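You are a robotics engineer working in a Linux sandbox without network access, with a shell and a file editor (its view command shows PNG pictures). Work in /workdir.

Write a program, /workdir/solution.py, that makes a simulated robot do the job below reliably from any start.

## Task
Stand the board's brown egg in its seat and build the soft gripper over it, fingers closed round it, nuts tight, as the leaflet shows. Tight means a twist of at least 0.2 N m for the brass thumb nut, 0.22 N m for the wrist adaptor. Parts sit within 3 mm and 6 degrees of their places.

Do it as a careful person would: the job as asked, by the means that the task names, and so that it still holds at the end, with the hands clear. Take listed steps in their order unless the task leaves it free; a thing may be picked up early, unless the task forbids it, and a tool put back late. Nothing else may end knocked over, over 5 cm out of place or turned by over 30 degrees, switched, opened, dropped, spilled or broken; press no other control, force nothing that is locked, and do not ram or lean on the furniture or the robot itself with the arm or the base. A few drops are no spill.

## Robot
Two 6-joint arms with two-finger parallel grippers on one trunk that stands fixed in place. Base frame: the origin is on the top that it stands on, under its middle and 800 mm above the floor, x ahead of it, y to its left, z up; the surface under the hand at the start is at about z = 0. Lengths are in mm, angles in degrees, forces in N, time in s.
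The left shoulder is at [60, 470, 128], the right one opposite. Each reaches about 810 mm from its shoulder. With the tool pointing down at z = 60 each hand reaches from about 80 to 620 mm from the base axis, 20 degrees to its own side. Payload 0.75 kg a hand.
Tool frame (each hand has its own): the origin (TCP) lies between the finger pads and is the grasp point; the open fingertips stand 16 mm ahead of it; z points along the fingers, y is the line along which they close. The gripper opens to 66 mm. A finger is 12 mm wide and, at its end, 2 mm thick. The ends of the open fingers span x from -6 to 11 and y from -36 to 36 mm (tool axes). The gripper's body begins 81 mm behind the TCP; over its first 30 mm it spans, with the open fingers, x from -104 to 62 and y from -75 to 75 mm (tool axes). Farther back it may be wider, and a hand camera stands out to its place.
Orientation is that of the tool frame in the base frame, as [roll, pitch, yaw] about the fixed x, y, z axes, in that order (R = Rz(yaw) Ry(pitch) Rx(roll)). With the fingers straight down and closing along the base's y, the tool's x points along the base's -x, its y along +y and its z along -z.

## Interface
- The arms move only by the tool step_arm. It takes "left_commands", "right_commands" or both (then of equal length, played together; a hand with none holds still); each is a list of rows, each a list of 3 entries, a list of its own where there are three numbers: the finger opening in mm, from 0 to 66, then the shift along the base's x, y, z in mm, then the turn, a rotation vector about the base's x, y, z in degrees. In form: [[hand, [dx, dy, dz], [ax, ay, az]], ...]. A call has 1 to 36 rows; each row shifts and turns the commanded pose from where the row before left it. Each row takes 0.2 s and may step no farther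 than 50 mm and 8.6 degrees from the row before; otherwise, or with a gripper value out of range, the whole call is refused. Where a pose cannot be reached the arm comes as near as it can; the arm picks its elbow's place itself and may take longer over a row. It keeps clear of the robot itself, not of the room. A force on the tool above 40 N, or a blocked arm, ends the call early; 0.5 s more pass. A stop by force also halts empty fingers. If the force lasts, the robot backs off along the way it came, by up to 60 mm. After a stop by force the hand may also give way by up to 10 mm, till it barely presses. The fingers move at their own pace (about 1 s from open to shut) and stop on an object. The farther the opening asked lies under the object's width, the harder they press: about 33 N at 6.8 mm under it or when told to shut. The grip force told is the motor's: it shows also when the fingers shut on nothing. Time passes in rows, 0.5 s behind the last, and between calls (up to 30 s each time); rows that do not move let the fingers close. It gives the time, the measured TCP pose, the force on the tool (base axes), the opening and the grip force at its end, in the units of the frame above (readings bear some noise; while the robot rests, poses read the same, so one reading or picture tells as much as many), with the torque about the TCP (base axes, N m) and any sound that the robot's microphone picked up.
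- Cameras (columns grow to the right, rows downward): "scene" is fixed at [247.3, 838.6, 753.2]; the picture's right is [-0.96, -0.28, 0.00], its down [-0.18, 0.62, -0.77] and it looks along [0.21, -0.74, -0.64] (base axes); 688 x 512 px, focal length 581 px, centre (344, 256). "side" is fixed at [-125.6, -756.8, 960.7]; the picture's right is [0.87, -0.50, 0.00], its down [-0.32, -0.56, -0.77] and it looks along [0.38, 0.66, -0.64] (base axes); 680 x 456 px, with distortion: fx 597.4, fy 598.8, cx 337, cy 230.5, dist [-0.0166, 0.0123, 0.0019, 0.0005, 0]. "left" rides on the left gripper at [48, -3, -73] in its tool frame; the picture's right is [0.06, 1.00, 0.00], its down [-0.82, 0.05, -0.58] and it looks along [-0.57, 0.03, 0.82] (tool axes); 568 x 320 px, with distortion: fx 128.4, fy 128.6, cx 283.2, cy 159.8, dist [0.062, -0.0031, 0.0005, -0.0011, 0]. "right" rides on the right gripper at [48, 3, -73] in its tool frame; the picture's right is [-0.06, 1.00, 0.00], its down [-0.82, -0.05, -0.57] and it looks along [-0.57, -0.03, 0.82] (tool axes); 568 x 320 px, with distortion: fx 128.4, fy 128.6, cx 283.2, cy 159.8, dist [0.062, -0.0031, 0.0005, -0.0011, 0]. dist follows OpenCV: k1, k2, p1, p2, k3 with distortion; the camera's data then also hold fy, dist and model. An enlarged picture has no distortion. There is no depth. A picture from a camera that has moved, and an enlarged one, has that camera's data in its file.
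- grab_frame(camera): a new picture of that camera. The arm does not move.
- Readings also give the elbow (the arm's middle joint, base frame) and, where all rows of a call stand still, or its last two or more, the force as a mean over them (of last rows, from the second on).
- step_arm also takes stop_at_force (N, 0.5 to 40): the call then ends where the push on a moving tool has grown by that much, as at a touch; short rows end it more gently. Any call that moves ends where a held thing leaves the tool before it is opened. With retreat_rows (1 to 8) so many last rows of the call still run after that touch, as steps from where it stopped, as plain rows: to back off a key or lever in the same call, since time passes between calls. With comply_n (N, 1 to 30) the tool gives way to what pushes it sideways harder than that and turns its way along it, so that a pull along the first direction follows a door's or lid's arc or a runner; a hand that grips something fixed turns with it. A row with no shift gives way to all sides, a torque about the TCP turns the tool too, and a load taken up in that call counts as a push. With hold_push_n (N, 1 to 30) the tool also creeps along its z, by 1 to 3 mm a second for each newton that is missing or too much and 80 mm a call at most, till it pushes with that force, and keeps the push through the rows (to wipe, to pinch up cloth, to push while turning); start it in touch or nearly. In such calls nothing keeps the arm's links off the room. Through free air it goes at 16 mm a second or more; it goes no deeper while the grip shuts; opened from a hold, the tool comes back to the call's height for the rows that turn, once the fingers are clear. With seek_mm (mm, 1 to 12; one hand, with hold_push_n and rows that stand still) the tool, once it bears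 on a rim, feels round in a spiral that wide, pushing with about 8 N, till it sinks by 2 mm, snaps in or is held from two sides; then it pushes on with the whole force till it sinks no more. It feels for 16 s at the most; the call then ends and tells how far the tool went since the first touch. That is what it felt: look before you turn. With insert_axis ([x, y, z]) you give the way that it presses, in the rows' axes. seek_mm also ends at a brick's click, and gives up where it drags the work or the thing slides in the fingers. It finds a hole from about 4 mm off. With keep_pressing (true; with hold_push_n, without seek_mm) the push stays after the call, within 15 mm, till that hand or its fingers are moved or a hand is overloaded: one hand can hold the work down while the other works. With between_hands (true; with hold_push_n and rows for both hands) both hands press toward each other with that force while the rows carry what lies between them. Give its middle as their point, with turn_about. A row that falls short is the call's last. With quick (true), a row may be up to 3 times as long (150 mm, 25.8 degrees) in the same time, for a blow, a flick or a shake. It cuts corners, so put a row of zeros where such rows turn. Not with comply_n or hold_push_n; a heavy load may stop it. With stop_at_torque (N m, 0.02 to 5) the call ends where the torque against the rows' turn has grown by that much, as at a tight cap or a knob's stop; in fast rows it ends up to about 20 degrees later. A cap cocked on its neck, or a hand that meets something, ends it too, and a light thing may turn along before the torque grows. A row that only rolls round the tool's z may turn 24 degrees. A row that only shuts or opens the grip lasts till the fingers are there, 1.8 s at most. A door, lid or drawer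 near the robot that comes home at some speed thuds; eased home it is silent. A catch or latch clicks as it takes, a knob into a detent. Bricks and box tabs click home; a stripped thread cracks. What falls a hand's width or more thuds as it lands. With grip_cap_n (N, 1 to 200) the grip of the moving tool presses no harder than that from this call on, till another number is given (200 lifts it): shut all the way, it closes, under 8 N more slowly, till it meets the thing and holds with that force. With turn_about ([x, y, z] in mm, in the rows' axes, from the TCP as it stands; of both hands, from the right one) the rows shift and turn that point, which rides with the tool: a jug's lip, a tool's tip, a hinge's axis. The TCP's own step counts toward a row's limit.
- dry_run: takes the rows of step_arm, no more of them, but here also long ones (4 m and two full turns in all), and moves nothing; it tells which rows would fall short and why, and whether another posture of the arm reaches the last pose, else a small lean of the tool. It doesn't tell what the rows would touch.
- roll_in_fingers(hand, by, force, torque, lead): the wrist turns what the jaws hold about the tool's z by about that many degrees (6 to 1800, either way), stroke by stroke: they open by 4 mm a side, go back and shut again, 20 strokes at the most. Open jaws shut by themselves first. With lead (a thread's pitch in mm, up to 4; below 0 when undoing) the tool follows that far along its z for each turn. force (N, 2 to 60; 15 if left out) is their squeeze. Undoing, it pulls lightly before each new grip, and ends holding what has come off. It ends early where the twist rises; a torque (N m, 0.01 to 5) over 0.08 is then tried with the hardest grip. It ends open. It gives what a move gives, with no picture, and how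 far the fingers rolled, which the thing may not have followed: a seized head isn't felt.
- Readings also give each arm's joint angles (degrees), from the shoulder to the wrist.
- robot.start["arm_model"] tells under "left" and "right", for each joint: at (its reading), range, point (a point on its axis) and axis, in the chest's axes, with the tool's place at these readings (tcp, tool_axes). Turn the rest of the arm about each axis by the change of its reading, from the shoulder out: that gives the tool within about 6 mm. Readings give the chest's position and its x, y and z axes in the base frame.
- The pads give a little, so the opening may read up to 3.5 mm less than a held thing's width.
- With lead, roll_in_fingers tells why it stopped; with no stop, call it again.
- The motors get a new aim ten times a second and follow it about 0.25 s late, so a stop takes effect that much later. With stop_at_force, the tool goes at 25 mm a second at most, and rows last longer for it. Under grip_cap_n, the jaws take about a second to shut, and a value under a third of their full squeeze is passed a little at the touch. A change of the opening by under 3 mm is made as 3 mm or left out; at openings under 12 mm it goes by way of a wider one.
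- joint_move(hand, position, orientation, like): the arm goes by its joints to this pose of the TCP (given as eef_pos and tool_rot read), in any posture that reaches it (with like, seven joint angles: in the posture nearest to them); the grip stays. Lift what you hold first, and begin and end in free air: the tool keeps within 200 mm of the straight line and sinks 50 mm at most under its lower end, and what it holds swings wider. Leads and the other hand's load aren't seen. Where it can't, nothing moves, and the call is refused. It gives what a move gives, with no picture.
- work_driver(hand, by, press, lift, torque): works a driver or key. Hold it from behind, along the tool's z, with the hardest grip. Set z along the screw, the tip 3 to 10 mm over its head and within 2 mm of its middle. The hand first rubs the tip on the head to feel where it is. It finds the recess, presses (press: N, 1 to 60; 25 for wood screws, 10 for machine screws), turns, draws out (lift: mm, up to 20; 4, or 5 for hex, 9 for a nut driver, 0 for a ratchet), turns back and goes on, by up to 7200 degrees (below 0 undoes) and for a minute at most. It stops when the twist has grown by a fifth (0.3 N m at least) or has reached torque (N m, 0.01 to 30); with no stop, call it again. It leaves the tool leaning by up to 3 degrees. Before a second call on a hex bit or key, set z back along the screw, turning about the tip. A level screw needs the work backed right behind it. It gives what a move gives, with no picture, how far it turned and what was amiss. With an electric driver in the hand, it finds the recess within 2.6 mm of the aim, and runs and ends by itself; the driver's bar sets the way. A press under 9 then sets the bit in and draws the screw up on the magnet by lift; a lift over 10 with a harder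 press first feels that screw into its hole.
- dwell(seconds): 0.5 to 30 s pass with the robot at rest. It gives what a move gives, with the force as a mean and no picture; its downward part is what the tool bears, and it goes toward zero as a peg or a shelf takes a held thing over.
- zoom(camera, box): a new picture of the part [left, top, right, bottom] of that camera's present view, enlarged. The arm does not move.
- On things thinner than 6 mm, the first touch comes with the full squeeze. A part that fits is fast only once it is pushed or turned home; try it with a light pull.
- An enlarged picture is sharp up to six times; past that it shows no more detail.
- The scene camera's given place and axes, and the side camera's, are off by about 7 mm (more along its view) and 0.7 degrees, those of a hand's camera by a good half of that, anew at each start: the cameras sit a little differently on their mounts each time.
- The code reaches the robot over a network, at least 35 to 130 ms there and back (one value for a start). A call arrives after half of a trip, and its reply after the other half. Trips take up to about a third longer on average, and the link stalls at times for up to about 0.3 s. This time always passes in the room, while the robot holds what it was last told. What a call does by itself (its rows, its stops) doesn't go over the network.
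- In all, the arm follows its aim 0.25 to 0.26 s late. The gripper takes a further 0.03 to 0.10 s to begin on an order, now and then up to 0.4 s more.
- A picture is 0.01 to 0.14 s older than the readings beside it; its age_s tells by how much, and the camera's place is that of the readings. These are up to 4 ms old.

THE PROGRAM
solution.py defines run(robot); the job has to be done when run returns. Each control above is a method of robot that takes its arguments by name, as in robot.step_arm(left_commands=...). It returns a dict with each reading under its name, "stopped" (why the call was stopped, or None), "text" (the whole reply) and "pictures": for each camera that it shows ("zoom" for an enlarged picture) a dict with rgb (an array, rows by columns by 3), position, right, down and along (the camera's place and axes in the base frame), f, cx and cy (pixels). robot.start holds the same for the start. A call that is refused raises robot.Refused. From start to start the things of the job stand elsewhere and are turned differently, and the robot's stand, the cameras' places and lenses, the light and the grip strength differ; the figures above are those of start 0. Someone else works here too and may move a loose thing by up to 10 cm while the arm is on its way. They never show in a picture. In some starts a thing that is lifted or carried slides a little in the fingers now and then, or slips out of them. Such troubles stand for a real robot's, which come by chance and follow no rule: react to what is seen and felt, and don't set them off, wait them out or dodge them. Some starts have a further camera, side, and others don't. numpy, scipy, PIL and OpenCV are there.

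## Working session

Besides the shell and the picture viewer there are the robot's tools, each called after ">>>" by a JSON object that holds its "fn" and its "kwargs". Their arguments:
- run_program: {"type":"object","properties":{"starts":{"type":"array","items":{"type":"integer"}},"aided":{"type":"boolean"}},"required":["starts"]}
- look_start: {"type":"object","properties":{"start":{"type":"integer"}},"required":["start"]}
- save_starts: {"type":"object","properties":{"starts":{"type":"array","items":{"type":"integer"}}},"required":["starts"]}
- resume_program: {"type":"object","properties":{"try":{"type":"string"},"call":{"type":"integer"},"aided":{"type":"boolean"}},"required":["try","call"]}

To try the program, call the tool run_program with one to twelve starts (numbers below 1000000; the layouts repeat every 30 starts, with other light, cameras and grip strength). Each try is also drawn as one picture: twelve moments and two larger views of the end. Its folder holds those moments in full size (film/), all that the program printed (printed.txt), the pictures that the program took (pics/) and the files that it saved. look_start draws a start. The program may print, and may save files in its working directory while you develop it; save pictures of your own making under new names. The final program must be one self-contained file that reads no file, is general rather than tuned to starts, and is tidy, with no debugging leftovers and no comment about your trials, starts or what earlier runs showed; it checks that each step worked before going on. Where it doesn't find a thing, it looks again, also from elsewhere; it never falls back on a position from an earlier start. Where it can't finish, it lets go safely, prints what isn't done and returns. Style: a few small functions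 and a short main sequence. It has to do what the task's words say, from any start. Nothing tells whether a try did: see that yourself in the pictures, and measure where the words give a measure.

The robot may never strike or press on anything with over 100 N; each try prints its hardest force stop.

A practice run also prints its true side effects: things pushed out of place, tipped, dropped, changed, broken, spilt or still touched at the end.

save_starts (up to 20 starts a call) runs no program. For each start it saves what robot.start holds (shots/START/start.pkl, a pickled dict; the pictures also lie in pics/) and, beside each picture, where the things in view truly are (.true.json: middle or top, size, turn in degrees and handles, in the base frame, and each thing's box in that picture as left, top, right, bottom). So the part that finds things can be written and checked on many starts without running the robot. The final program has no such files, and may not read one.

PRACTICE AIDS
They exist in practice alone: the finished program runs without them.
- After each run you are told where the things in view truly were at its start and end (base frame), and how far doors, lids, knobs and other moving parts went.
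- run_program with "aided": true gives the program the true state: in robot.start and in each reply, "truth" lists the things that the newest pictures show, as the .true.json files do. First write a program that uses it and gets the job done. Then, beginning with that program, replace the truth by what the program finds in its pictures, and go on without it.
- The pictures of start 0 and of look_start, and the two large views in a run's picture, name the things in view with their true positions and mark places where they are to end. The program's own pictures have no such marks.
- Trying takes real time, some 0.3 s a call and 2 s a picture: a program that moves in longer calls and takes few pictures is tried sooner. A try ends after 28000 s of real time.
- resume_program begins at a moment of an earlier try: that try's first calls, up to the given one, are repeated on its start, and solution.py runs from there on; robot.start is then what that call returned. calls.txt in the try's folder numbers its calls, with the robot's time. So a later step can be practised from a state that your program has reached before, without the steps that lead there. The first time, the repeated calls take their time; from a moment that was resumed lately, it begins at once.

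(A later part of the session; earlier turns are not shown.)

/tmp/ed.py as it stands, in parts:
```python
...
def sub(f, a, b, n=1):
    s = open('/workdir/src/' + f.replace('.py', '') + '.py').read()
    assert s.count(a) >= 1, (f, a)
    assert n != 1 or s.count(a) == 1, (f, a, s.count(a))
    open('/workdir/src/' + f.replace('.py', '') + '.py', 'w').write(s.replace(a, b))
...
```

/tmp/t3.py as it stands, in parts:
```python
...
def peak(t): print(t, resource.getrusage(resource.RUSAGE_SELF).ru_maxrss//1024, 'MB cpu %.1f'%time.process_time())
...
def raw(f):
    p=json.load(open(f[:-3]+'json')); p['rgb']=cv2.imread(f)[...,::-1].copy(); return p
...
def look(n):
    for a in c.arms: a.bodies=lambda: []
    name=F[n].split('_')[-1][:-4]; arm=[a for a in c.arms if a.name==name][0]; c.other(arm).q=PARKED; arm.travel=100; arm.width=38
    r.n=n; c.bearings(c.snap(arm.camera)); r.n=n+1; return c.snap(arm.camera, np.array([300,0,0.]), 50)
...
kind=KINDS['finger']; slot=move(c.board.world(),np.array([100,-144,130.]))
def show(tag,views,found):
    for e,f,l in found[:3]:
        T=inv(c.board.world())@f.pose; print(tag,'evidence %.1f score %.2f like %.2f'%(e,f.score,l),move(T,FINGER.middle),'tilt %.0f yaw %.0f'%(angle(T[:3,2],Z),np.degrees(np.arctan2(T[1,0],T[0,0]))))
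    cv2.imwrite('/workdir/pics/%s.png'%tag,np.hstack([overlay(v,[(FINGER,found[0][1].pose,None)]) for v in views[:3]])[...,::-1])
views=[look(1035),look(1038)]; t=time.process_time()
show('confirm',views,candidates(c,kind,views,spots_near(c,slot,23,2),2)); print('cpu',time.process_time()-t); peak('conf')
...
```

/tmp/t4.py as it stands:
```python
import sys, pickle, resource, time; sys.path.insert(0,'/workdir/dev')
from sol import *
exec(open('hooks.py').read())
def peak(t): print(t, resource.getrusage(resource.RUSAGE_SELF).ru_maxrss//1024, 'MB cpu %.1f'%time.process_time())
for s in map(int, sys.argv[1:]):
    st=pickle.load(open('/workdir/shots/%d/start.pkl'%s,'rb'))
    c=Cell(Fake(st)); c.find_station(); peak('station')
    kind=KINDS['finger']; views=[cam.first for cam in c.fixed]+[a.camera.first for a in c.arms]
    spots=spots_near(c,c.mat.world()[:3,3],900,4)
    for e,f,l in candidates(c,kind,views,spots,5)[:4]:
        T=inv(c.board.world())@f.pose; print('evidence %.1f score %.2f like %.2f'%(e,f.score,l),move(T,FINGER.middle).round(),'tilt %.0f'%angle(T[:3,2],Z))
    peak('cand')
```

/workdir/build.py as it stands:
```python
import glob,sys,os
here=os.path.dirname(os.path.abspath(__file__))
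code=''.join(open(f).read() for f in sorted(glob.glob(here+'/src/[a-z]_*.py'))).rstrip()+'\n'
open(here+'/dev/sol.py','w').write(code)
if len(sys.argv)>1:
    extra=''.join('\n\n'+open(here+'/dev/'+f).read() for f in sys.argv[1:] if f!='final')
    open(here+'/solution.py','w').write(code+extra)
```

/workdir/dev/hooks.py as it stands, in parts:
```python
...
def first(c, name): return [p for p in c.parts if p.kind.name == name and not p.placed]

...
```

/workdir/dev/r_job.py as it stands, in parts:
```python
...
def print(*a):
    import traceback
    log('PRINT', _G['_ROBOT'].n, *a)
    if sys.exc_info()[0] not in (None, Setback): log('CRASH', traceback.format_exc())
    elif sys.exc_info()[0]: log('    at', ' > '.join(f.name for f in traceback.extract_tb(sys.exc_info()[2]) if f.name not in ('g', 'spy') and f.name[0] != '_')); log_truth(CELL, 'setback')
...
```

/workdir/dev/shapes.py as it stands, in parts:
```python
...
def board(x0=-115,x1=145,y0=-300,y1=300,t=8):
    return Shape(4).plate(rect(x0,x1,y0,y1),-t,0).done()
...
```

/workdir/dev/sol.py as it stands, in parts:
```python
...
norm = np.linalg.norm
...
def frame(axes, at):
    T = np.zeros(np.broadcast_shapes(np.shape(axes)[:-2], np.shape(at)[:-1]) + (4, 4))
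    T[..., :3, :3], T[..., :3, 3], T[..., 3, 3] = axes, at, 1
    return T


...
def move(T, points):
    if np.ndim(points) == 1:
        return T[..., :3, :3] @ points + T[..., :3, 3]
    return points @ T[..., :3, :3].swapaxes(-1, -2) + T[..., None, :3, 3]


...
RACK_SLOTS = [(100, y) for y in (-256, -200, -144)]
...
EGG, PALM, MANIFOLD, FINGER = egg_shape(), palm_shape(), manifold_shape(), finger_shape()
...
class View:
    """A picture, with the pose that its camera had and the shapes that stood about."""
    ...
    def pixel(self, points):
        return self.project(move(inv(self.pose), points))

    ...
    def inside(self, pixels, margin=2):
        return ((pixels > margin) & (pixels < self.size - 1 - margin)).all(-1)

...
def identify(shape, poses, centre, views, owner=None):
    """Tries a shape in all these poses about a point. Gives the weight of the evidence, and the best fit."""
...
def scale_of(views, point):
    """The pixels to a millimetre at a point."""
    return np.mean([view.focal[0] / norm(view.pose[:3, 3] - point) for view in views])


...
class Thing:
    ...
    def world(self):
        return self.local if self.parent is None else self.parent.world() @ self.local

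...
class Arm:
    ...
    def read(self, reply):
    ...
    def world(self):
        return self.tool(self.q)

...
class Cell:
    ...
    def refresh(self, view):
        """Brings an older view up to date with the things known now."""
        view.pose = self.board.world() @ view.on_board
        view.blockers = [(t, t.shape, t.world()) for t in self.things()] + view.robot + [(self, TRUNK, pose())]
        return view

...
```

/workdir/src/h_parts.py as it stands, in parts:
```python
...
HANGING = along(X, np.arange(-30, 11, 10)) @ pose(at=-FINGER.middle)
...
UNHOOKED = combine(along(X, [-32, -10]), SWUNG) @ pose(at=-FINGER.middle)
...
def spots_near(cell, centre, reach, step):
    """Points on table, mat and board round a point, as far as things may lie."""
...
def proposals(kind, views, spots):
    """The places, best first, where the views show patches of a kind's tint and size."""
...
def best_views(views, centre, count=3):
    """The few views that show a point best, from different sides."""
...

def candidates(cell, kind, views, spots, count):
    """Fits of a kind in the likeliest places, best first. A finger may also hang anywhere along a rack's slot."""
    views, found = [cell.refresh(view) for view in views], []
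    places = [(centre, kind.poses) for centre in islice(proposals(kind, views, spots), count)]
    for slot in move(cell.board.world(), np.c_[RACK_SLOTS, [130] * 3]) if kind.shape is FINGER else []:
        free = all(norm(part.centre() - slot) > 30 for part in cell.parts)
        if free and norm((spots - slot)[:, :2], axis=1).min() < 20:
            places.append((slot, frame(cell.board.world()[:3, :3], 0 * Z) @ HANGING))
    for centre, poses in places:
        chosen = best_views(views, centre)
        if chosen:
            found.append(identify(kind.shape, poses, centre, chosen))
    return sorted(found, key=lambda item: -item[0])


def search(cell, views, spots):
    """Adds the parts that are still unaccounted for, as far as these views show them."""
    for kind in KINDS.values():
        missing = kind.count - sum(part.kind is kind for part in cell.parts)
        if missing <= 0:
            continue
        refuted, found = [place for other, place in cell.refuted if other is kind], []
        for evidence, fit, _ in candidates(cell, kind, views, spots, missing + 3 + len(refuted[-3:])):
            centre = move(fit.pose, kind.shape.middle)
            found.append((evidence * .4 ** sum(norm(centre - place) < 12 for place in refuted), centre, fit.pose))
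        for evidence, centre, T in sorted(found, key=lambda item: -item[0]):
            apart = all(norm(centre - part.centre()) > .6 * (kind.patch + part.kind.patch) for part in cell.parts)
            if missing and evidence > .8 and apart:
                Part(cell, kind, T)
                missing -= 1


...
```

```bash
cd /workdir; export OMP_NUM_THREADS=1; cat /tmp/ed.py; python3 - <<'E'
p='/workdir/src/h_parts.py'; s=open(p).read()
a=s.index('def candidates('); b=s.index('def search(')
s=s[:a]+'''def rack_fit(cell, views, slot):
    """The fit of a finger that hangs somewhere along a slot of the rack or, if that is clearly better, askew."""
    turn = frame(cell.board.world()[:3, :3], 0 * Z)
    straight = identify(FINGER, turn @ HANGING, slot, views)
    askew = straight if straight[1].score > .68 else identify(FINGER, turn @ UNHOOKED, slot, views)
    return askew if askew[0] > straight[0] + .6 else straight


def candidates(cell, kind, views, spots, count):
    """Fits of a kind in the likeliest places, best first."""
    views, found = [cell.refresh(view) for view in views], []
    for centre in islice(proposals(kind, views, spots), count):
        if chosen := best_views(views, centre):
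            found.append(identify(kind.shape, kind.poses, centre, chosen))
    for slot in move(cell.board.world(), np.c_[RACK_SLOTS, [130] * 3]) if kind.shape is FINGER else []:
        free = all(norm(part.centre() - slot) > 30 for part in cell.parts)
        if free and norm((spots - slot)[:, :2], axis=1).min() < 20 and (chosen := best_views(views, slot)):
            found.append(rack_fit(cell, chosen, slot))
    return sorted(found, key=lambda item: -item[0])


'''+s[b:]
open(p,'w').write(s)
E
python3 build.py final; cd dev; ls -la sol.py
sed -i "s|^views=\[look(1035),look(1038)\]; t=time.process_time()|views=[look(1035),look(1038)]; t=time.process_time(); print([(F[n].split('/')[-1]) for n in range(1030,1045) if n in F], slot, [(v.pose[:3,3], v.pixel(slot[None]), v.image.shape) for v in views])|" /tmp/t3.py
(python3 /tmp/t4.py 13 > /tmp/o4.txt 2>&1 &) ; timeout 200 python3 /tmp/t3.py; sleep 15; cat /tmp/o4.txt
```

```text
import re
def sub(f, a, b, n=1):
    s = open('/workdir/src/' + f.replace('.py', '') + '.py').read()
    assert s.count(a) >= 1, (f, a)
    assert n != 1 or s.count(a) == 1, (f, a, s.count(a))
    open('/workdir/src/' + f.replace('.py', '') + '.py', 'w').write(s.replace(a, b))
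def fn(f, name, new, indent=''):
    """Replaces a whole def."""
    s = open('/workdir/src/' + f.replace('.py', '') + '.py').read()
    m = re.search(r'^%sdef %s\(.*?(?=^\n%s(?:%s\S|\Z)|^\n\n\S|\n*\Z)' % (indent, name, '' if indent else '\n', indent), s, re.S | re.M)
    assert m, (f, name)
    tail = s[m.end():]
    new = new.strip('\n') + ('\n' if tail.strip() else '') if new.strip() else ''
    if not new: tail = tail[1 if indent else 2:]
    open('/workdir/src/' + f.replace('.py', '') + '.py', 'w').write(s[:m.start()] + new + tail)
-rw-r--r-- 1 agent agent 127478 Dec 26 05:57 sol.py
[357.8  95.8  23.    0.   -0.   -0.1]
station 132 MB cpu 11.8
[358.8  96.2  23.    0.   -0.   -0.4]
['1084_zoom.png', '1085_zoom.png', '1086_scene.png', '1087_side.png', '1089_right.png', '1090_zoom.png', '1092_right.png', '1093_zoom.png', '1094_scene.png', '1095_side.png', '1096_zoom.png', '1097_zoom.png', '1098_scene.png'] [457.7 -48.5 153. ] [(array([ 332.6, -321.3,  234.4]), array([[ 32.9, 568.9]]), (319, 568, 3)), (array([443.4, -15.1, 393.5]), array([[207.1, 475. ]]), (319, 568, 3))]
station 130 MB cpu 11.9
evidence 3.3 score 0.77 like 0.71 [  99. -200.  130.] tilt 2
evidence 2.7 score 0.77 like 0.63 [ 100. -145.  129.] tilt 2
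evidence 2.1 score 0.68 like 0.58 [  90. -254.  123.] tilt 21
evidence 0.5 score 0.75 like 0.05 [-81.  10.  -8.] tilt 68
cand 192 MB cpu 34.1
Traceback (most recent call last):
  File "/tmp/t3.py", line 40, in <module>
    show('confirm',views,candidates(c,kind,views,spots_near(c,slot,23,2),2)); print('cpu',time.process_time()-t); peak('conf')
    ~~~~^^^^^^^^^^^^^^^^^^^^^^^^^^^^^^^^^^^^^^^^^^^^^^^^^^^^^^^^^^^^^^^^^^^^
  File "/tmp/t3.py", line 38, in show
    cv2.imwrite('/workdir/pics/%s.png'%tag,np.hstack([overlay(v,[(FINGER,found[0][1].pose,None)]) for v in views[:3]])[...,::-1])
                                                                         ~~~~~^^^
IndexError: list index out of range
```

```bash
cd /workdir; export OMP_NUM_THREADS=1; python3 - <<'E'
exec(open('/tmp/ed.py').read())
sub('h_parts.py','''or, if that is clearly better, askew."""''','''or, if close views say so, askew."""''')
sub('h_parts.py','''    askew = straight if straight[1].score > .68 else identify(FINGER, turn @ UNHOOKED, slot, views)
    return askew if askew[0] > straight[0] + .6 else straight
''','''    if straight[1].score > .68 or scale_of(views, slot) < 1.5:
        return straight
    askew = identify(FINGER, turn @ UNHOOKED, slot, views)
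    return askew if askew[0] > straight[0] + .6 else straight
''')
E
python3 build.py final; cd dev
python3 - <<'E'
s=open('/tmp/t3.py').read()
s=s[:s.index('views=[look(1035)')]+'''
good=[]
for n in whole:
    if n>900 and n+1 in F and F[n+1].endswith('zoom.png'):
        v=View(raw(F[n+1])); 
        if v.inside(v.pixel(slot[None]))[0] and scale_of([v],slot)>1.5: good.append(n); print(n,F[n].split('/')[-1],scale_of([v],slot))
for pair in (good[-2:],good[-4:-2],good[-6:-4]):
    views=[look(n) for n in pair]; t=time.process_time()
    show('confirm%d'%pair[0],views,candidates(c,kind,views,spots_near(c,slot,23,2),2)); print(pair,'cpu',time.process_time()-t); peak('conf')
'''
open('/tmp/t3.py','w').write(s)
E
timeout 250 python3 /tmp/t3.py
```

```text
[357.8  95.8  23.    0.   -0.   -0.1]
station 132 MB cpu 12.1
[358.8  96.2  23.    0.   -0.   -0.4]
902 954_right.png 1.6456787424241661
905 957_right.png 1.6571000055444691
1026 1080_right.png 3.4093150478317935
1035 1089_right.png 2.8065221975658217
1038 1092_right.png 2.826254601223379
1380 1436_left.png 1.6197839649914285
1386 1442_left.png 1.6022657446542705
1388 1444_left.png 1.6011902096938715
1470 1526_left.png 1.6232259241059028
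confirm1388 evidence -4.7 score 0.43 like 0.01 [  76.9 -151.9  162.7] tilt 29 yaw 46
[1388, 1470] cpu 2.841246973999997
conf 146 MB cpu 32.9
Traceback (most recent call last):
  File "/tmp/t3.py", line 47, in <module>
    show('confirm%d'%pair[0],views,candidates(c,kind,views,spots_near(c,slot,23,2),2)); print(pair,'cpu',time.process_time()-t); peak('conf')
    ~~~~^^^^^^^^^^^^^^^^^^^^^^^^^^^^^^^^^^^^^^^^^^^^^^^^^^^^^^^^^^^^^^^^^^^^^^^^^^^^^^
  File "/tmp/t3.py", line 38, in show
    cv2.imwrite('/workdir/pics/%s.png'%tag,np.hstack([overlay(v,[(FINGER,found[0][1].pose,None)]) for v in views[:3]])[...,::-1])
                                                                         ~~~~~^^^
IndexError: list index out of range
```

```bash
cd /workdir; python3 build.py final; python3 -c "import ast;ast.parse(open('solution.py').read())"; awk 'length>120' solution.py | wc -l; grep -n "open(\|pickle\|log(" solution.py | head; rm -rf src_13; cp -r src src_13; cp solution.py final_D.py; pgrep -fa python | head; free -m
```

```text
0
501:            logs = np.log((cv2.blur(self.rgb, (3, 3)) + 6.) / (self.camera.board_colour() + 6), dtype=np.float32)
               total        used        free      shared  buff/cache   available
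Mem:            3984         430        3190          13         659        3554
Swap:              0           0           0
```

>>> {"fn": "run_program", "kwargs": {"starts": [1032,1033,1034,1035,1036,1037,1038,1039,1040,1041,1042,1043]}}

```text
start 1032: the program ran to its end; ended at 2825 s after 2510 calls; force stops 0; side effects: none; picture: runs/062_start1032/film.png
truly, at the start (base frame, mm): egg seat middle [219.0, 26.0, 18.0], turned -105.0 degrees; test egg middle [264.0, 251.0, 51.0], turned 173.0 degrees; gripper palm middle [448.0, 250.0, 52.0], turned -90.0 degrees; bellows finger middle [457.0, -94.0, 109.0], turned 0.0 degrees; seal ring middle [309.0, 197.0, 28.0], turned 130.0 degrees; bellows finger middle [457.0, -150.0, 109.0], turned 0.0 degrees; seal ring middle [495.0, -44.0, 28.0], turned -63.0 degrees; bellows finger middle [457.0, -206.0, 109.0], turned 0.0 degrees; seal ring middle [343.0, -242.0, 28.0], turned -139.0 degrees; air manifold middle [264.0, -120.0, 29.0], turned -94.0 degrees; brass thumb nut middle [416.0, 363.0, 27.0], turned -2.0 degrees; brass thumb nut middle [307.0, 362.0, 21.0], turned 162.0 degrees; brass thumb nut middle [267.0, 119.0, 30.0], turned -95.0 degrees; wrist adaptor middle [295.0, -289.0, 26.0], turned 167.0 degrees; inlet coupling middle [248.0, -29.0, 30.0], turned 112.0 degrees; trial stand middle [376.0, 50.0, 110.0], turned -90.0 degrees
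truly, at the end (base frame, mm): egg seat middle [349.0, 42.0, 49.0], turned 10.0 degrees; test egg middle [349.0, 42.0, 83.0], turned -36.0 degrees; gripper palm middle [343.0, 30.0, 203.0], turned 150.0 degrees; bellows finger middle [367.0, 72.0, 146.0], turned 60.0 degrees; seal ring middle [369.0, 75.0, 203.0], turned -95.0 degrees; bellows finger middle [367.0, 10.0, 146.0], turned -61.0 degrees; seal ring middle [309.0, 41.0, 203.0], turned -112.0 degrees; bellows finger middle [312.0, 41.0, 146.0], turned -180.0 degrees; air manifold middle [339.0, 42.0, 214.0], turned -91.0 degrees; brass thumb nut middle [314.0, -19.0, 190.0], turned 145.0 degrees; brass thumb nut middle [313.0, 102.0, 190.0], turned 27.0 degrees; brass thumb nut middle [419.0, 42.0, 190.0], turned 128.0 degrees; wrist adaptor middle [349.0, 41.0, 243.0], turned -82.0 degrees; inlet coupling middle [349.0, 41.0, 266.0], turned -97.0 degrees; left soft finger tip middle [305.0, -704.0, 108.0], turned to -0.0 degrees (shut 0.0, open 40.0); left soft finger upper link middle [305.0, -703.0, 85.0], turned to -0.1 degrees (shut 0.0, open 40.0)
truly, parts that move: left soft finger tip turns from 0 (shut) to 40 (open) degrees: -0 at the start, -0 to -0 on the way, -0 at the end; air pump switch slides from 0 (shut) to 16 (open) mm: 0 at the start, 0 to 0 on the way, 0 at the end; left soft finger upper link turns from 0 (shut) to 40 (open) degrees: -0.1 at the start, -0.1 to -0.1 on the way, -0.1 at the end
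Once more: the egg does not sit right.
Once more: the hand does not get round the nut.
Once more: the nut is not where it was.
Once more: no hand gets at the ring.
Once more: no hand gets at the ring.
Once more: no hand gets at the ring.
Once more: the adaptor is not where it was seen.
Once more: the coupling is not where it was seen.

start 1033: the program ran to its end; ended at 2510 s after 2138 calls; force stops 0; side effects: none; picture: runs/062_start1033/film.png
truly, at the start (base frame, mm): egg seat middle [254.0, 108.0, 37.0], turned -78.0 degrees; test egg middle [204.0, 427.0, 20.0], turned -49.0 degrees; gripper palm middle [496.0, 506.0, 52.0], turned -103.0 degrees; bellows finger middle [457.0, 106.0, 109.0], turned 0.0 degrees; seal ring middle [192.0, 325.0, 5.0], turned 79.0 degrees; bellows finger middle [457.0, 50.0, 109.0], turned 0.0 degrees; seal ring middle [305.0, 117.0, 28.0], turned -177.0 degrees; bellows finger middle [457.0, -6.0, 109.0], turned 0.0 degrees; seal ring middle [490.0, -64.0, 11.0], turned 114.0 degrees; air manifold middle [397.0, -7.0, 29.0], turned 94.0 degrees; brass thumb nut middle [306.0, 448.0, 30.0], turned 107.0 degrees; brass thumb nut middle [339.0, 384.0, 30.0], turned 124.0 degrees; brass thumb nut middle [273.0, 247.0, 30.0], turned 83.0 degrees; wrist adaptor middle [215.0, -29.0, 21.0], turned 86.0 degrees; inlet coupling middle [366.0, 561.0, 21.0], turned 75.0 degrees; trial stand middle [376.0, 250.0, 110.0], turned -90.0 degrees
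truly, at the end (base frame, mm): egg seat middle [367.0, 238.0, 49.0], turned 116.0 degrees; test egg middle [366.0, 238.0, 83.0], turned -69.0 degrees; gripper palm middle [380.0, 238.0, 203.0], turned -91.0 degrees; bellows finger middle [386.0, 270.0, 146.0], turned 60.0 degrees; seal ring middle [386.0, 203.0, 203.0], turned -18.0 degrees; bellows finger middle [384.0, 206.0, 146.0], turned -63.0 degrees; seal ring middle [387.0, 273.0, 203.0], turned -158.0 degrees; bellows finger middle [330.0, 239.0, 146.0], turned 179.0 degrees; seal ring middle [326.0, 240.0, 203.0], turned -98.0 degrees; air manifold middle [372.0, 248.0, 214.0], turned 148.0 degrees; brass thumb nut middle [333.0, 299.0, 190.0], turned 59.0 degrees; brass thumb nut middle [437.0, 237.0, 190.0], turned -107.0 degrees; brass thumb nut middle [331.0, 178.0, 190.0], turned -116.0 degrees; wrist adaptor middle [367.0, 238.0, 243.0], turned 40.0 degrees; inlet coupling middle [366.0, 238.0, 266.0], turned 54.0 degrees; left soft finger tip middle [305.0, -504.0, 108.0], turned to -0.0 degrees (shut 0.0, open 40.0)
truly, parts that move: left soft finger tip turns from 0 (shut) to 40 (open) degrees: -0 at the start, -0 to -0 on the way, -0 at the end; left soft finger lower link turns from 0 (shut) to 40 (open) degrees: -0.1 at the start, -0.1 to -0.1 on the way, -0.1 at the end
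Once more: the ring is not where it was seen.
Once more: the ring is not where it was seen.
Once more: the fingers missed the ring.
Once more: the ring has slipped.
Once more: the ring is not where it was seen.
Once more: the ring is not where it was seen.
Once more: the ring does not sit right.
Once more: the adaptor is not where it was seen.
Once more: no hand gets at the coupling.

start 1034: the program ran to its end; ended at 2700 s after 2506 calls; force stops 0; side effects: none; picture: runs/062_start1034/film.png
truly, at the start (base frame, mm): egg seat middle [267.0, -3.0, 37.0], turned -7.0 degrees; test egg middle [257.0, 68.0, 51.0], turned 52.0 degrees; gripper palm middle [488.0, 326.0, 52.0], turned -35.0 degrees; bellows finger middle [457.0, -94.0, 109.0], turned 0.0 degrees; seal ring middle [399.0, -82.0, 28.0], turned 147.0 degrees; bellows finger middle [457.0, -150.0, 109.0], turned 0.0 degrees; seal ring middle [278.0, -45.0, 28.0], turned -110.0 degrees; bellows finger middle [457.0, -206.0, 109.0], turned 0.0 degrees; seal ring middle [487.0, -14.0, 28.0], turned 152.0 degrees; air manifold middle [348.0, -197.0, 29.0], turned -116.0 degrees; brass thumb nut middle [347.0, 310.0, 30.0], turned -90.0 degrees; brass thumb nut middle [479.0, 115.0, 30.0], turned -163.0 degrees; brass thumb nut middle [289.0, 196.0, 30.0], turned -84.0 degrees; wrist adaptor middle [201.0, -198.0, 21.0], turned 87.0 degrees; inlet coupling middle [333.0, 347.0, 31.0], turned 74.0 degrees; trial stand middle [376.0, 50.0, 110.0], turned -90.0 degrees
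truly, at the end (base frame, mm): egg seat middle [357.0, 61.0, 49.0], turned -5.0 degrees; test egg middle [357.0, 61.0, 83.0], turned -51.0 degrees; gripper palm middle [348.0, 69.0, 203.0], turned 46.0 degrees; bellows finger middle [366.0, 95.0, 146.0], turned 76.0 degrees; seal ring middle [385.0, 32.0, 203.0], turned -148.0 degrees; bellows finger middle [383.0, 34.0, 146.0], turned -43.0 degrees; seal ring middle [367.0, 98.0, 203.0], turned -97.0 degrees; bellows finger middle [321.0, 51.0, 146.0], turned -164.0 degrees; seal ring middle [318.0, 50.0, 203.0], turned 121.0 degrees; air manifold middle [347.0, 57.0, 214.0], turned -75.0 degrees; brass thumb nut middle [425.0, 79.0, 190.0], turned 3.0 degrees; brass thumb nut middle [340.0, -7.0, 190.0], turned -119.0 degrees; brass thumb nut middle [307.0, 109.0, 190.0], turned 6.0 degrees; wrist adaptor middle [357.0, 60.0, 243.0], turned -134.0 degrees; inlet coupling middle [357.0, 60.0, 266.0], turned 129.0 degrees; left soft finger tip middle [305.0, -704.0, 108.0], turned to -0.0 degrees (shut 0.0, open 40.0)
truly, parts that move: left soft finger tip turns from 0 (shut) to 40 (open) degrees: -0 at the start, -0 to -0 on the way, -0 at the end; left soft finger upper link turns from 0 (shut) to 40 (open) degrees: -0.1 at the start, -0.1 to -0.1 on the way, -0.1 at the end
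Once more: the egg does not sit right.
Once more: the nut is not where it was.
Once more: the nut is not where it was seen.
Once more: the finger does not sit right.
Once more: the finger does not sit right.
Once more: no hand gets at the ring.

start 1035: the program ran to its end; ended at 2508 s after 2143 calls; force stops 0; side effects: none; picture: runs/062_start1035/film.png
truly, at the start (base frame, mm): egg seat middle [351.0, 318.0, 37.0], turned -107.0 degrees; test egg middle [280.0, 308.0, 53.0], turned -90.0 degrees; gripper palm middle [506.0, 285.0, 52.0], turned -83.0 degrees; bellows finger middle [457.0, -94.0, 109.0], turned 0.0 degrees; seal ring middle [414.0, -213.0, 28.0], turned 114.0 degrees; bellows finger middle [457.0, -150.0, 109.0], turned 0.0 degrees; seal ring middle [225.0, 110.0, 5.0], turned -50.0 degrees; bellows finger middle [457.0, -206.0, 109.0], turned 0.0 degrees; seal ring middle [514.0, -79.0, 21.0], turned -16.0 degrees; air manifold middle [240.0, -190.0, 27.0], turned 80.0 degrees; brass thumb nut middle [207.0, 226.0, 8.0], turned 111.0 degrees; brass thumb nut middle [325.0, 197.0, 30.0], turned 63.0 degrees; brass thumb nut middle [515.0, -24.0, 25.0], turned -58.0 degrees; wrist adaptor middle [248.0, 31.0, 45.0], turned -85.0 degrees; inlet coupling middle [522.0, 181.0, 21.0], turned 26.0 degrees; trial stand middle [376.0, 50.0, 110.0], turned -90.0 degrees
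truly, at the end (base frame, mm): egg seat middle [339.0, 50.0, 49.0], turned 24.0 degrees; test egg middle [339.0, 50.0, 83.0], turned 53.0 degrees; gripper palm middle [331.0, 39.0, 203.0], turned 147.0 degrees; bellows finger middle [359.0, 80.0, 146.0], turned 57.0 degrees; seal ring middle [361.0, 83.0, 203.0], turned -147.0 degrees; bellows finger middle [302.0, 52.0, 146.0], turned 177.0 degrees; seal ring middle [356.0, 13.0, 203.0], turned -114.0 degrees; bellows finger middle [355.0, 17.0, 146.0], turned -62.0 degrees; seal ring middle [299.0, 53.0, 203.0], turned -26.0 degrees; air manifold middle [343.0, 59.0, 214.0], turned 146.0 degrees; brass thumb nut middle [307.0, 113.0, 190.0], turned -117.0 degrees; brass thumb nut middle [408.0, 46.0, 190.0], turned 162.0 degrees; brass thumb nut middle [300.0, -8.0, 190.0], turned -42.0 degrees; wrist adaptor middle [338.0, 50.0, 242.0], turned 53.0 degrees; inlet coupling middle [338.0, 50.0, 266.0], turned -12.0 degrees; left soft finger tip middle [305.0, -704.0, 108.0], turned to -0.0 degrees (shut 0.0, open 40.0)
truly, parts that move: left soft finger tip turns from 0 (shut) to 40 (open) degrees: -0 at the start, -0 to -0 on the way, -0 at the end
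Once more: the ring is not where it was seen.
Once more: no hand gets at the ring.
Once more: the manifold is not where it was seen.

start 1036: the program ran to its end; ended at 2729 s after 2261 calls; force stops 0; side effects: none; picture: runs/062_start1036/film.png
truly, at the start (base frame, mm): egg seat middle [258.0, 254.0, 37.0], turned 134.0 degrees; test egg middle [217.0, 111.0, 51.0], turned -9.0 degrees; gripper palm middle [398.0, 250.0, 52.0], turned -90.0 degrees; bellows finger middle [407.0, -94.0, 109.0], turned 0.0 degrees; seal ring middle [463.0, -95.0, 23.0], turned -53.0 degrees; bellows finger middle [407.0, -150.0, 109.0], turned 0.0 degrees; seal ring middle [154.0, -240.0, 7.0], turned 41.0 degrees; bellows finger middle [407.0, -206.0, 109.0], turned 0.0 degrees; seal ring middle [357.0, -219.0, 28.0], turned -179.0 degrees; air manifold middle [212.0, -110.0, 29.0], turned -5.0 degrees; brass thumb nut middle [196.0, 343.0, 30.0], turned -177.0 degrees; brass thumb nut middle [445.0, 94.0, 30.0], turned -130.0 degrees; brass thumb nut middle [430.0, -24.0, 30.0], turned -4.0 degrees; wrist adaptor middle [254.0, -203.0, 45.0], turned -31.0 degrees; inlet coupling middle [379.0, 348.0, 31.0], turned -110.0 degrees; trial stand middle [326.0, 50.0, 110.0], turned -90.0 degrees
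truly, at the end (base frame, mm): egg seat middle [314.0, 43.0, 49.0], turned 102.0 degrees; test egg middle [314.0, 43.0, 83.0], turned 148.0 degrees; gripper palm middle [307.0, 32.0, 203.0], turned 151.0 degrees; bellows finger middle [331.0, 76.0, 146.0], turned 61.0 degrees; seal ring middle [274.0, 42.0, 203.0], turned 27.0 degrees; bellows finger middle [332.0, 12.0, 146.0], turned -58.0 degrees; seal ring middle [334.0, 9.0, 203.0], turned -37.0 degrees; bellows finger middle [277.0, 43.0, 146.0], turned -180.0 degrees; seal ring middle [332.0, 79.0, 203.0], turned -95.0 degrees; air manifold middle [318.0, 35.0, 214.0], turned 31.0 degrees; brass thumb nut middle [277.0, 103.0, 190.0], turned 47.0 degrees; brass thumb nut middle [383.0, 45.0, 190.0], turned -129.0 degrees; brass thumb nut middle [280.0, -18.0, 190.0], turned 60.0 degrees; wrist adaptor middle [313.0, 44.0, 243.0], turned 49.0 degrees; inlet coupling middle [313.0, 44.0, 266.0], turned -139.0 degrees; left soft finger tip middle [255.0, -704.0, 108.0], turned to -0.0 degrees (shut 0.0, open 40.0)
truly, parts that move: air pump switch slides from 0 (shut) to 16 (open) mm: 0 at the start, 0 to 0 on the way, 0 at the end; left soft finger tip turns from 0 (shut) to 40 (open) degrees: -0 at the start, -0 to -0 on the way, -0 at the end
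Once more: the nut is not where it was.
Once more: the nut is not where it was seen.
Once more: the right hand met something.
Once more: the fingers missed the ring.
Once more: the fingers missed the ring.
Once more: there is no room round the coupling.
Once more: the egg takes long to stand up.

start 1037: the program ran to its end; ended at 2523 s after 2201 calls; force stops 0; side effects: none; picture: runs/062_start1037/film.png
truly, at the start (base frame, mm): egg seat middle [248.0, 134.0, 37.0], turned -22.0 degrees; test egg middle [556.0, 67.0, 33.0], turned 107.0 degrees; gripper palm middle [496.0, 280.0, 52.0], turned -64.0 degrees; bellows finger middle [457.0, -144.0, 109.0], turned 0.0 degrees; seal ring middle [312.0, -235.0, 28.0], turned 68.0 degrees; bellows finger middle [457.0, -200.0, 109.0], turned 0.0 degrees; seal ring middle [260.0, -32.0, 28.0], turned -77.0 degrees; bellows finger middle [456.0, -256.0, 109.0], turned 0.0 degrees; seal ring middle [225.0, -203.0, 5.0], turned 24.0 degrees; air manifold middle [333.0, -317.0, 23.0], turned -23.0 degrees; brass thumb nut middle [261.0, 63.0, 30.0], turned -54.0 degrees; brass thumb nut middle [269.0, -73.0, 30.0], turned -40.0 degrees; brass thumb nut middle [377.0, 261.0, 30.0], turned 0.0 degrees; wrist adaptor middle [501.0, -48.0, 45.0], turned 30.0 degrees; inlet coupling middle [358.0, 200.0, 30.0], turned -66.0 degrees; trial stand middle [376.0, 0.0, 110.0], turned -90.0 degrees
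truly, at the end (base frame, mm): egg seat middle [381.0, 0.0, 49.0], turned 138.0 degrees; test egg middle [381.0, 0.0, 83.0], turned 48.0 degrees; gripper palm middle [374.0, -11.0, 203.0], turned 146.0 degrees; bellows finger middle [345.0, 3.0, 146.0], turned 175.0 degrees; seal ring middle [397.0, -37.0, 203.0], turned -89.0 degrees; bellows finger middle [396.0, -33.0, 146.0], turned -64.0 degrees; seal ring middle [404.0, 32.0, 203.0], turned -100.0 degrees; bellows finger middle [402.0, 30.0, 146.0], turned 55.0 degrees; seal ring middle [342.0, 3.0, 203.0], turned -88.0 degrees; air manifold middle [386.0, 8.0, 214.0], turned 145.0 degrees; brass thumb nut middle [342.0, -58.0, 190.0], turned -108.0 degrees; brass thumb nut middle [451.0, -5.0, 190.0], turned 44.0 degrees; brass thumb nut middle [351.0, 63.0, 190.0], turned 130.0 degrees; wrist adaptor middle [381.0, 0.0, 243.0], turned -67.0 degrees; inlet coupling middle [381.0, 0.0, 266.0], turned 81.0 degrees; small brown mushroom middle [355.0, 510.0, 20.0], turned 42.0 degrees
truly, parts that move: left soft finger tip turns from 0 (shut) to 40 (open) degrees: -0 at the start, -0 to -0 on the way, -0 at the end; left soft finger upper link turns from 0 (shut) to 40 (open) degrees: -0.1 at the start, -0.1 to -0.1 on the way, -0.1 at the end
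Once more: the fingers missed the ring.
Once more: the fingers missed the ring.
Once more: the fingers missed the ring.

start 1038: the program ran to its end; ended at 2486 s after 2081 calls; force stops 0; side effects: none; picture: runs/062_start1038/film.png
truly, at the start (base frame, mm): egg seat middle [221.0, 14.0, 18.0], turned 94.0 degrees; test egg middle [280.0, 308.0, 53.0], turned -90.0 degrees; gripper palm middle [448.0, 250.0, 52.0], turned -90.0 degrees; bellows finger middle [457.0, -94.0, 109.0], turned 0.0 degrees; seal ring middle [406.0, -232.0, 28.0], turned 168.0 degrees; bellows finger middle [457.0, -150.0, 109.0], turned 0.0 degrees; seal ring middle [482.0, 14.0, 28.0], turned -171.0 degrees; bellows finger middle [457.0, -206.0, 109.0], turned 0.0 degrees; seal ring middle [446.0, -264.0, 12.0], turned 171.0 degrees; air manifold middle [280.0, -115.0, 29.0], turned -90.0 degrees; brass thumb nut middle [312.0, 246.0, 30.0], turned -4.0 degrees; brass thumb nut middle [443.0, 359.0, 25.0], turned -157.0 degrees; brass thumb nut middle [259.0, 197.0, 30.0], turned 111.0 degrees; wrist adaptor middle [345.0, -225.0, 45.0], turned 41.0 degrees; inlet coupling middle [341.0, 324.0, 31.0], turned 127.0 degrees; trial stand middle [376.0, 50.0, 110.0], turned -90.0 degrees
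truly, at the end (base frame, mm): egg seat middle [373.0, 41.0, 49.0], turned -99.0 degrees; test egg middle [372.0, 41.0, 83.0], turned -15.0 degrees; gripper palm middle [367.0, 29.0, 203.0], turned 151.0 degrees; bellows finger middle [391.0, 73.0, 146.0], turned 61.0 degrees; seal ring middle [393.0, 5.0, 203.0], turned 142.0 degrees; bellows finger middle [337.0, 41.0, 146.0], turned -179.0 degrees; seal ring middle [393.0, 76.0, 203.0], turned -158.0 degrees; bellows finger middle [392.0, 9.0, 146.0], turned -59.0 degrees; seal ring middle [333.0, 41.0, 203.0], turned -132.0 degrees; air manifold middle [378.0, 49.0, 214.0], turned 149.0 degrees; brass thumb nut middle [443.0, 42.0, 190.0], turned 102.0 degrees; brass thumb nut middle [338.0, -20.0, 190.0], turned 29.0 degrees; brass thumb nut middle [337.0, 101.0, 190.0], turned -114.0 degrees; wrist adaptor middle [373.0, 41.0, 243.0], turned 75.0 degrees; inlet coupling middle [373.0, 41.0, 266.0], turned 159.0 degrees; left soft finger tip middle [305.0, -704.0, 108.0], turned to -0.0 degrees (shut 0.0, open 40.0)
truly, parts that move: left soft finger tip turns from 0 (shut) to 40 (open) degrees: -0 at the start, -0 to -0 on the way, -0 at the end; air pump switch slides from 0 (shut) to 16 (open) mm: 0 at the start, 0 to 0 on the way, 0 at the end
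Once more: the left hand met something.

start 1039: the program ran to its end; ended at 2596 s after 2116 calls; force stops 0; side effects: none; picture: runs/062_start1039/film.png
truly, at the start (base frame, mm): egg seat middle [489.0, 38.0, 37.0], turned 1.0 degrees; test egg middle [280.0, 208.0, 53.0], turned -90.0 degrees; gripper palm middle [469.0, 190.0, 52.0], turned 34.0 degrees; bellows finger middle [457.0, -194.0, 109.0], turned 0.0 degrees; seal ring middle [257.0, -161.0, 28.0], turned -40.0 degrees; bellows finger middle [457.0, -250.0, 109.0], turned 0.0 degrees; seal ring middle [255.0, -37.0, 28.0], turned -141.0 degrees; bellows finger middle [457.0, -306.0, 109.0], turned 0.0 degrees; seal ring middle [502.0, -93.0, 28.0], turned -103.0 degrees; air manifold middle [271.0, -261.0, 29.0], turned -154.0 degrees; brass thumb nut middle [252.0, 49.0, 30.0], turned -58.0 degrees; brass thumb nut middle [340.0, 174.0, 30.0], turned 71.0 degrees; brass thumb nut middle [252.0, -90.0, 30.0], turned -40.0 degrees; wrist adaptor middle [484.0, -390.0, 26.0], turned 0.0 degrees; inlet coupling middle [343.0, 216.0, 31.0], turned -130.0 degrees; trial stand middle [376.0, -50.0, 110.0], turned -90.0 degrees
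truly, at the end (base frame, mm): egg seat middle [370.0, -41.0, 49.0], turned -89.0 degrees; test egg middle [370.0, -41.0, 83.0], turned -149.0 degrees; gripper palm middle [382.0, -41.0, 203.0], turned -91.0 degrees; bellows finger middle [386.0, -73.0, 146.0], turned -61.0 degrees; bellows finger middle [388.0, -9.0, 146.0], turned 60.0 degrees; seal ring middle [390.0, -6.0, 203.0], turned -39.0 degrees; bellows finger middle [333.0, -39.0, 146.0], turned 179.0 degrees; seal ring middle [329.0, -39.0, 203.0], turned -140.0 degrees; air manifold middle [359.0, -41.0, 214.0], turned -92.0 degrees; brass thumb nut middle [335.0, 20.0, 190.0], turned -136.0 degrees; brass thumb nut middle [333.0, -101.0, 190.0], turned 127.0 degrees; brass thumb nut middle [439.0, -42.0, 190.0], turned 33.0 degrees; wrist adaptor middle [369.0, -41.0, 243.0], turned 104.0 degrees; inlet coupling middle [369.0, -41.0, 266.0], turned 113.0 degrees; small brown mushroom middle [328.0, 548.0, 20.0], turned 109.0 degrees; white mushroom middle [370.0, 520.0, 19.0], turned 10.0 degrees
Once more: the left arm met something.
Once more: the adaptor is not where it was seen.

start 1040: the program ran to its end; ended at 2364 s after 1924 calls; force stops 0; side effects: none; picture: runs/062_start1040/film.png
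truly, at the start (base frame, mm): egg seat middle [169.0, 80.0, 18.0], turned -85.0 degrees; test egg middle [230.0, 258.0, 53.0], turned -90.0 degrees; gripper palm middle [444.0, 184.0, 52.0], turned 162.0 degrees; bellows finger middle [407.0, -144.0, 109.0], turned 0.0 degrees; seal ring middle [263.0, 213.0, 28.0], turned -9.0 degrees; bellows finger middle [407.0, -200.0, 109.0], turned 0.0 degrees; seal ring middle [296.0, -187.0, 28.0], turned 56.0 degrees; bellows finger middle [406.0, -256.0, 109.0], turned 0.0 degrees; seal ring middle [227.0, 20.0, 28.0], turned -53.0 degrees; air manifold middle [230.0, -165.0, 29.0], turned -90.0 degrees; brass thumb nut middle [203.0, 143.0, 30.0], turned -73.0 degrees; brass thumb nut middle [346.0, 311.0, 25.0], turned 56.0 degrees; brass thumb nut middle [445.0, 5.0, 30.0], turned -15.0 degrees; wrist adaptor middle [325.0, -340.0, 26.0], turned -3.0 degrees; inlet coupling middle [257.0, 150.0, 30.0], turned -69.0 degrees; trial stand middle [326.0, 0.0, 110.0], turned -90.0 degrees
truly, at the end (base frame, mm): egg seat middle [305.0, -5.0, 49.0], turned 106.0 degrees; test egg middle [305.0, -5.0, 83.0], turned 84.0 degrees; gripper palm middle [299.0, 7.0, 203.0], turned 26.0 degrees; bellows finger middle [325.0, 25.0, 146.0], turned 55.0 degrees; seal ring middle [328.0, 28.0, 203.0], turned 146.0 degrees; bellows finger middle [267.0, -2.0, 146.0], turned 174.0 degrees; bellows finger middle [320.0, -38.0, 146.0], turned -65.0 degrees; air manifold middle [309.0, -14.0, 214.0], turned 25.0 degrees; brass thumb nut middle [374.0, -10.0, 190.0], turned 130.0 degrees; brass thumb nut middle [264.0, -62.0, 190.0], turned -115.0 degrees; brass thumb nut middle [275.0, 59.0, 190.0], turned 38.0 degrees; wrist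 adaptor middle [305.0, -5.0, 243.0], turned 131.0 degrees; inlet coupling middle [305.0, -5.0, 266.0], turned 79.0 degrees; white mushroom middle [342.0, 505.0, 18.0], turned -132.0 degrees; small brown mushroom middle [305.0, 510.0, 20.0], turned 42.0 degrees; small brown mushroom middle [275.0, 474.0, 21.0], turned -50.0 degrees
Once more: the right hand met something.
Once more: the manifold is not where it was.
Once more: the adaptor is not where it was seen.

start 1041: the program ran to its end; ended at 2368 s after 2015 calls; force stops 0; side effects: none; picture: runs/062_start1041/film.png
truly, at the start (base frame, mm): egg seat middle [367.0, 96.0, 37.0], turned 101.0 degrees; test egg middle [280.0, 208.0, 53.0], turned -90.0 degrees; gripper palm middle [507.0, 181.0, 52.0], turned -126.0 degrees; bellows finger middle [457.0, -194.0, 109.0], turned 0.0 degrees; seal ring middle [253.0, 20.0, 28.0], turned -167.0 degrees; bellows finger middle [456.0, -250.0, 109.0], turned 0.0 degrees; seal ring middle [484.0, -100.0, 28.0], turned 54.0 degrees; bellows finger middle [456.0, -306.0, 109.0], turned 0.0 degrees; seal ring middle [269.0, -76.0, 28.0], turned -103.0 degrees; air manifold middle [270.0, -203.0, 29.0], turned 166.0 degrees; brass thumb nut middle [329.0, 194.0, 30.0], turned -81.0 degrees; brass thumb nut middle [484.0, -6.0, 30.0], turned 51.0 degrees; brass thumb nut middle [504.0, 46.0, 30.0], turned 145.0 degrees; wrist adaptor middle [274.0, -323.0, 45.0], turned -52.0 degrees; inlet coupling middle [252.0, 122.0, 31.0], turned -102.0 degrees; trial stand middle [376.0, -50.0, 110.0], turned -90.0 degrees
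truly, at the end (base frame, mm): egg seat middle [370.0, -48.0, 49.0], turned 98.0 degrees; test egg middle [370.0, -48.0, 83.0], turned -142.0 degrees; gripper palm middle [383.0, -48.0, 203.0], turned -91.0 degrees; bellows finger middle [387.0, -80.0, 146.0], turned -62.0 degrees; seal ring middle [391.0, -14.0, 203.0], turned -130.0 degrees; bellows finger middle [389.0, -17.0, 146.0], turned 58.0 degrees; seal ring middle [330.0, -47.0, 203.0], turned -26.0 degrees; bellows finger middle [333.0, -47.0, 146.0], turned 179.0 degrees; seal ring middle [389.0, -83.0, 203.0], turned 4.0 degrees; air manifold middle [374.0, -58.0, 214.0], turned 28.0 degrees; brass thumb nut middle [440.0, -50.0, 190.0], turned -10.0 degrees; brass thumb nut middle [333.0, -108.0, 190.0], turned 64.0 degrees; brass thumb nut middle [337.0, 13.0, 190.0], turned 130.0 degrees; wrist adaptor middle [370.0, -48.0, 243.0], turned 115.0 degrees; inlet coupling middle [370.0, -48.0, 266.0], turned 112.0 degrees; small brown mushroom middle [328.0, 548.0, 20.0], turned 109.0 degrees
Once more: the fingers missed the finger.
Once more: the finger does not sit right.

start 1042: the program ran to its end; ended at 2589 s after 2282 calls; force stops 0; side effects: none; picture: runs/062_start1042/film.png
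truly, at the start (base frame, mm): egg seat middle [503.0, -33.0, 37.0], turned 92.0 degrees; test egg middle [251.0, -9.0, 51.0], turned -162.0 degrees; gripper palm middle [477.0, 202.0, 52.0], turned -85.0 degrees; bellows finger middle [457.0, -194.0, 109.0], turned 0.0 degrees; seal ring middle [280.0, -146.0, 28.0], turned -171.0 degrees; bellows finger middle [456.0, -250.0, 109.0], turned 0.0 degrees; seal ring middle [498.0, -266.0, 28.0], turned 51.0 degrees; bellows finger middle [456.0, -306.0, 109.0], turned 0.0 degrees; seal ring middle [518.0, -304.0, 21.0], turned 84.0 degrees; air manifold middle [280.0, -215.0, 29.0], turned -90.0 degrees; brass thumb nut middle [307.0, 117.0, 30.0], turned 8.0 degrees; brass thumb nut middle [492.0, 33.0, 30.0], turned 173.0 degrees; brass thumb nut middle [203.0, 67.0, 8.0], turned -23.0 degrees; wrist adaptor middle [384.0, -271.0, 45.0], turned -11.0 degrees; inlet coupling middle [190.0, 225.0, 7.0], turned -130.0 degrees; trial stand middle [376.0, -50.0, 110.0], turned -90.0 degrees
truly, at the end (base frame, mm): egg seat middle [372.0, -46.0, 49.0], turned 48.0 degrees; test egg middle [372.0, -46.0, 83.0], turned -134.0 degrees; gripper palm middle [366.0, -56.0, 203.0], turned 150.0 degrees; bellows finger middle [390.0, -77.0, 146.0], turned -60.0 degrees; seal ring middle [391.0, -80.0, 203.0], turned -129.0 degrees; bellows finger middle [391.0, -14.0, 146.0], turned 59.0 degrees; seal ring middle [332.0, -45.0, 203.0], turned -69.0 degrees; bellows finger middle [336.0, -45.0, 146.0], turned 179.0 degrees; air manifold middle [377.0, -37.0, 214.0], turned 149.0 degrees; brass thumb nut middle [442.0, -46.0, 190.0], turned 37.0 degrees; brass thumb nut middle [338.0, 15.0, 190.0], turned 129.0 degrees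; brass thumb nut middle [336.0, -106.0, 190.0], turned 72.0 degrees; wrist adaptor middle [372.0, -45.0, 242.0], turned 6.0 degrees; inlet coupling middle [373.0, -45.0, 267.0], turned -70.0 degrees; small brown mushroom middle [328.0, 548.0, 20.0], turned 109.0 degrees; brown mushroom middle [371.0, -509.0, 24.0], turned -91.0 degrees
truly, parts that move: egg box lid turns from 0 (shut) to 150 (open) degrees: -0 at the start, -0 to -0 on the way, -0 at the end
Once more: the right hand met something.
Once more: the coupling does not sit right.

start 1043: the program ran to its end; ended at 3065 s after 2779 calls; force stops 0; side effects: none; picture: runs/062_start1043/film.png
truly, at the start (base frame, mm): egg seat middle [422.0, 97.0, 37.0], turned 173.0 degrees; test egg middle [280.0, 208.0, 53.0], turned -90.0 degrees; gripper palm middle [462.0, 214.0, 52.0], turned 170.0 degrees; bellows finger middle [457.0, -194.0, 109.0], turned 0.0 degrees; seal ring middle [344.0, 104.0, 28.0], turned -44.0 degrees; bellows finger middle [456.0, -250.0, 109.0], turned 0.0 degrees; seal ring middle [493.0, -370.0, 10.0], turned 120.0 degrees; bellows finger middle [456.0, -306.0, 109.0], turned 0.0 degrees; seal ring middle [476.0, 52.0, 28.0], turned 166.0 degrees; air manifold middle [338.0, -220.0, 29.0], turned -54.0 degrees; brass thumb nut middle [347.0, 210.0, 30.0], turned -90.0 degrees; brass thumb nut middle [499.0, -34.0, 30.0], turned -96.0 degrees; brass thumb nut middle [270.0, -52.0, 30.0], turned -98.0 degrees; wrist adaptor middle [517.0, -100.0, 42.0], turned 106.0 degrees; inlet coupling middle [471.0, 5.0, 31.0], turned -11.0 degrees; trial stand middle [376.0, -50.0, 110.0], turned -90.0 degrees
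truly, at the end (base frame, mm): egg seat middle [366.0, -63.0, 49.0], turned 68.0 degrees; test egg middle [366.0, -63.0, 83.0], turned -135.0 degrees; gripper palm middle [359.0, -52.0, 203.0], turned 28.0 degrees; bellows finger middle [383.0, -96.0, 146.0], turned -60.0 degrees; seal ring middle [387.0, -29.0, 203.0], turned 18.0 degrees; bellows finger middle [385.0, -32.0, 146.0], turned 60.0 degrees; seal ring middle [385.0, -98.0, 203.0], turned 95.0 degrees; bellows finger middle [330.0, -62.0, 146.0], turned 178.0 degrees; seal ring middle [326.0, -62.0, 203.0], turned 96.0 degrees; air manifold middle [356.0, -63.0, 214.0], turned -93.0 degrees; brass thumb nut middle [333.0, -2.0, 190.0], turned -15.0 degrees; brass thumb nut middle [330.0, -123.0, 190.0], turned -115.0 degrees; brass thumb nut middle [437.0, -65.0, 190.0], turned -27.0 degrees; wrist adaptor middle [366.0, -63.0, 243.0], turned 34.0 degrees; inlet coupling middle [366.0, -63.0, 266.0], turned 109.0 degrees; small brown mushroom middle [328.0, 548.0, 20.0], turned 109.0 degrees
Once more: the hand does not get round the nut.
Once more: the fingers missed the finger.
Once more: the ring does not sit right.
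Once more: the ring is not where it was seen.
Once more: no ring is to be seen.
Once more: no ring is to be seen.
Once more: no ring is to be seen.
Once more: no ring is to be seen.
Once more: no ring is to be seen.
Once more: no ring is to be seen.
Once more: the ring is not where it was seen.
Once more: the adaptor is not where it was seen.
```

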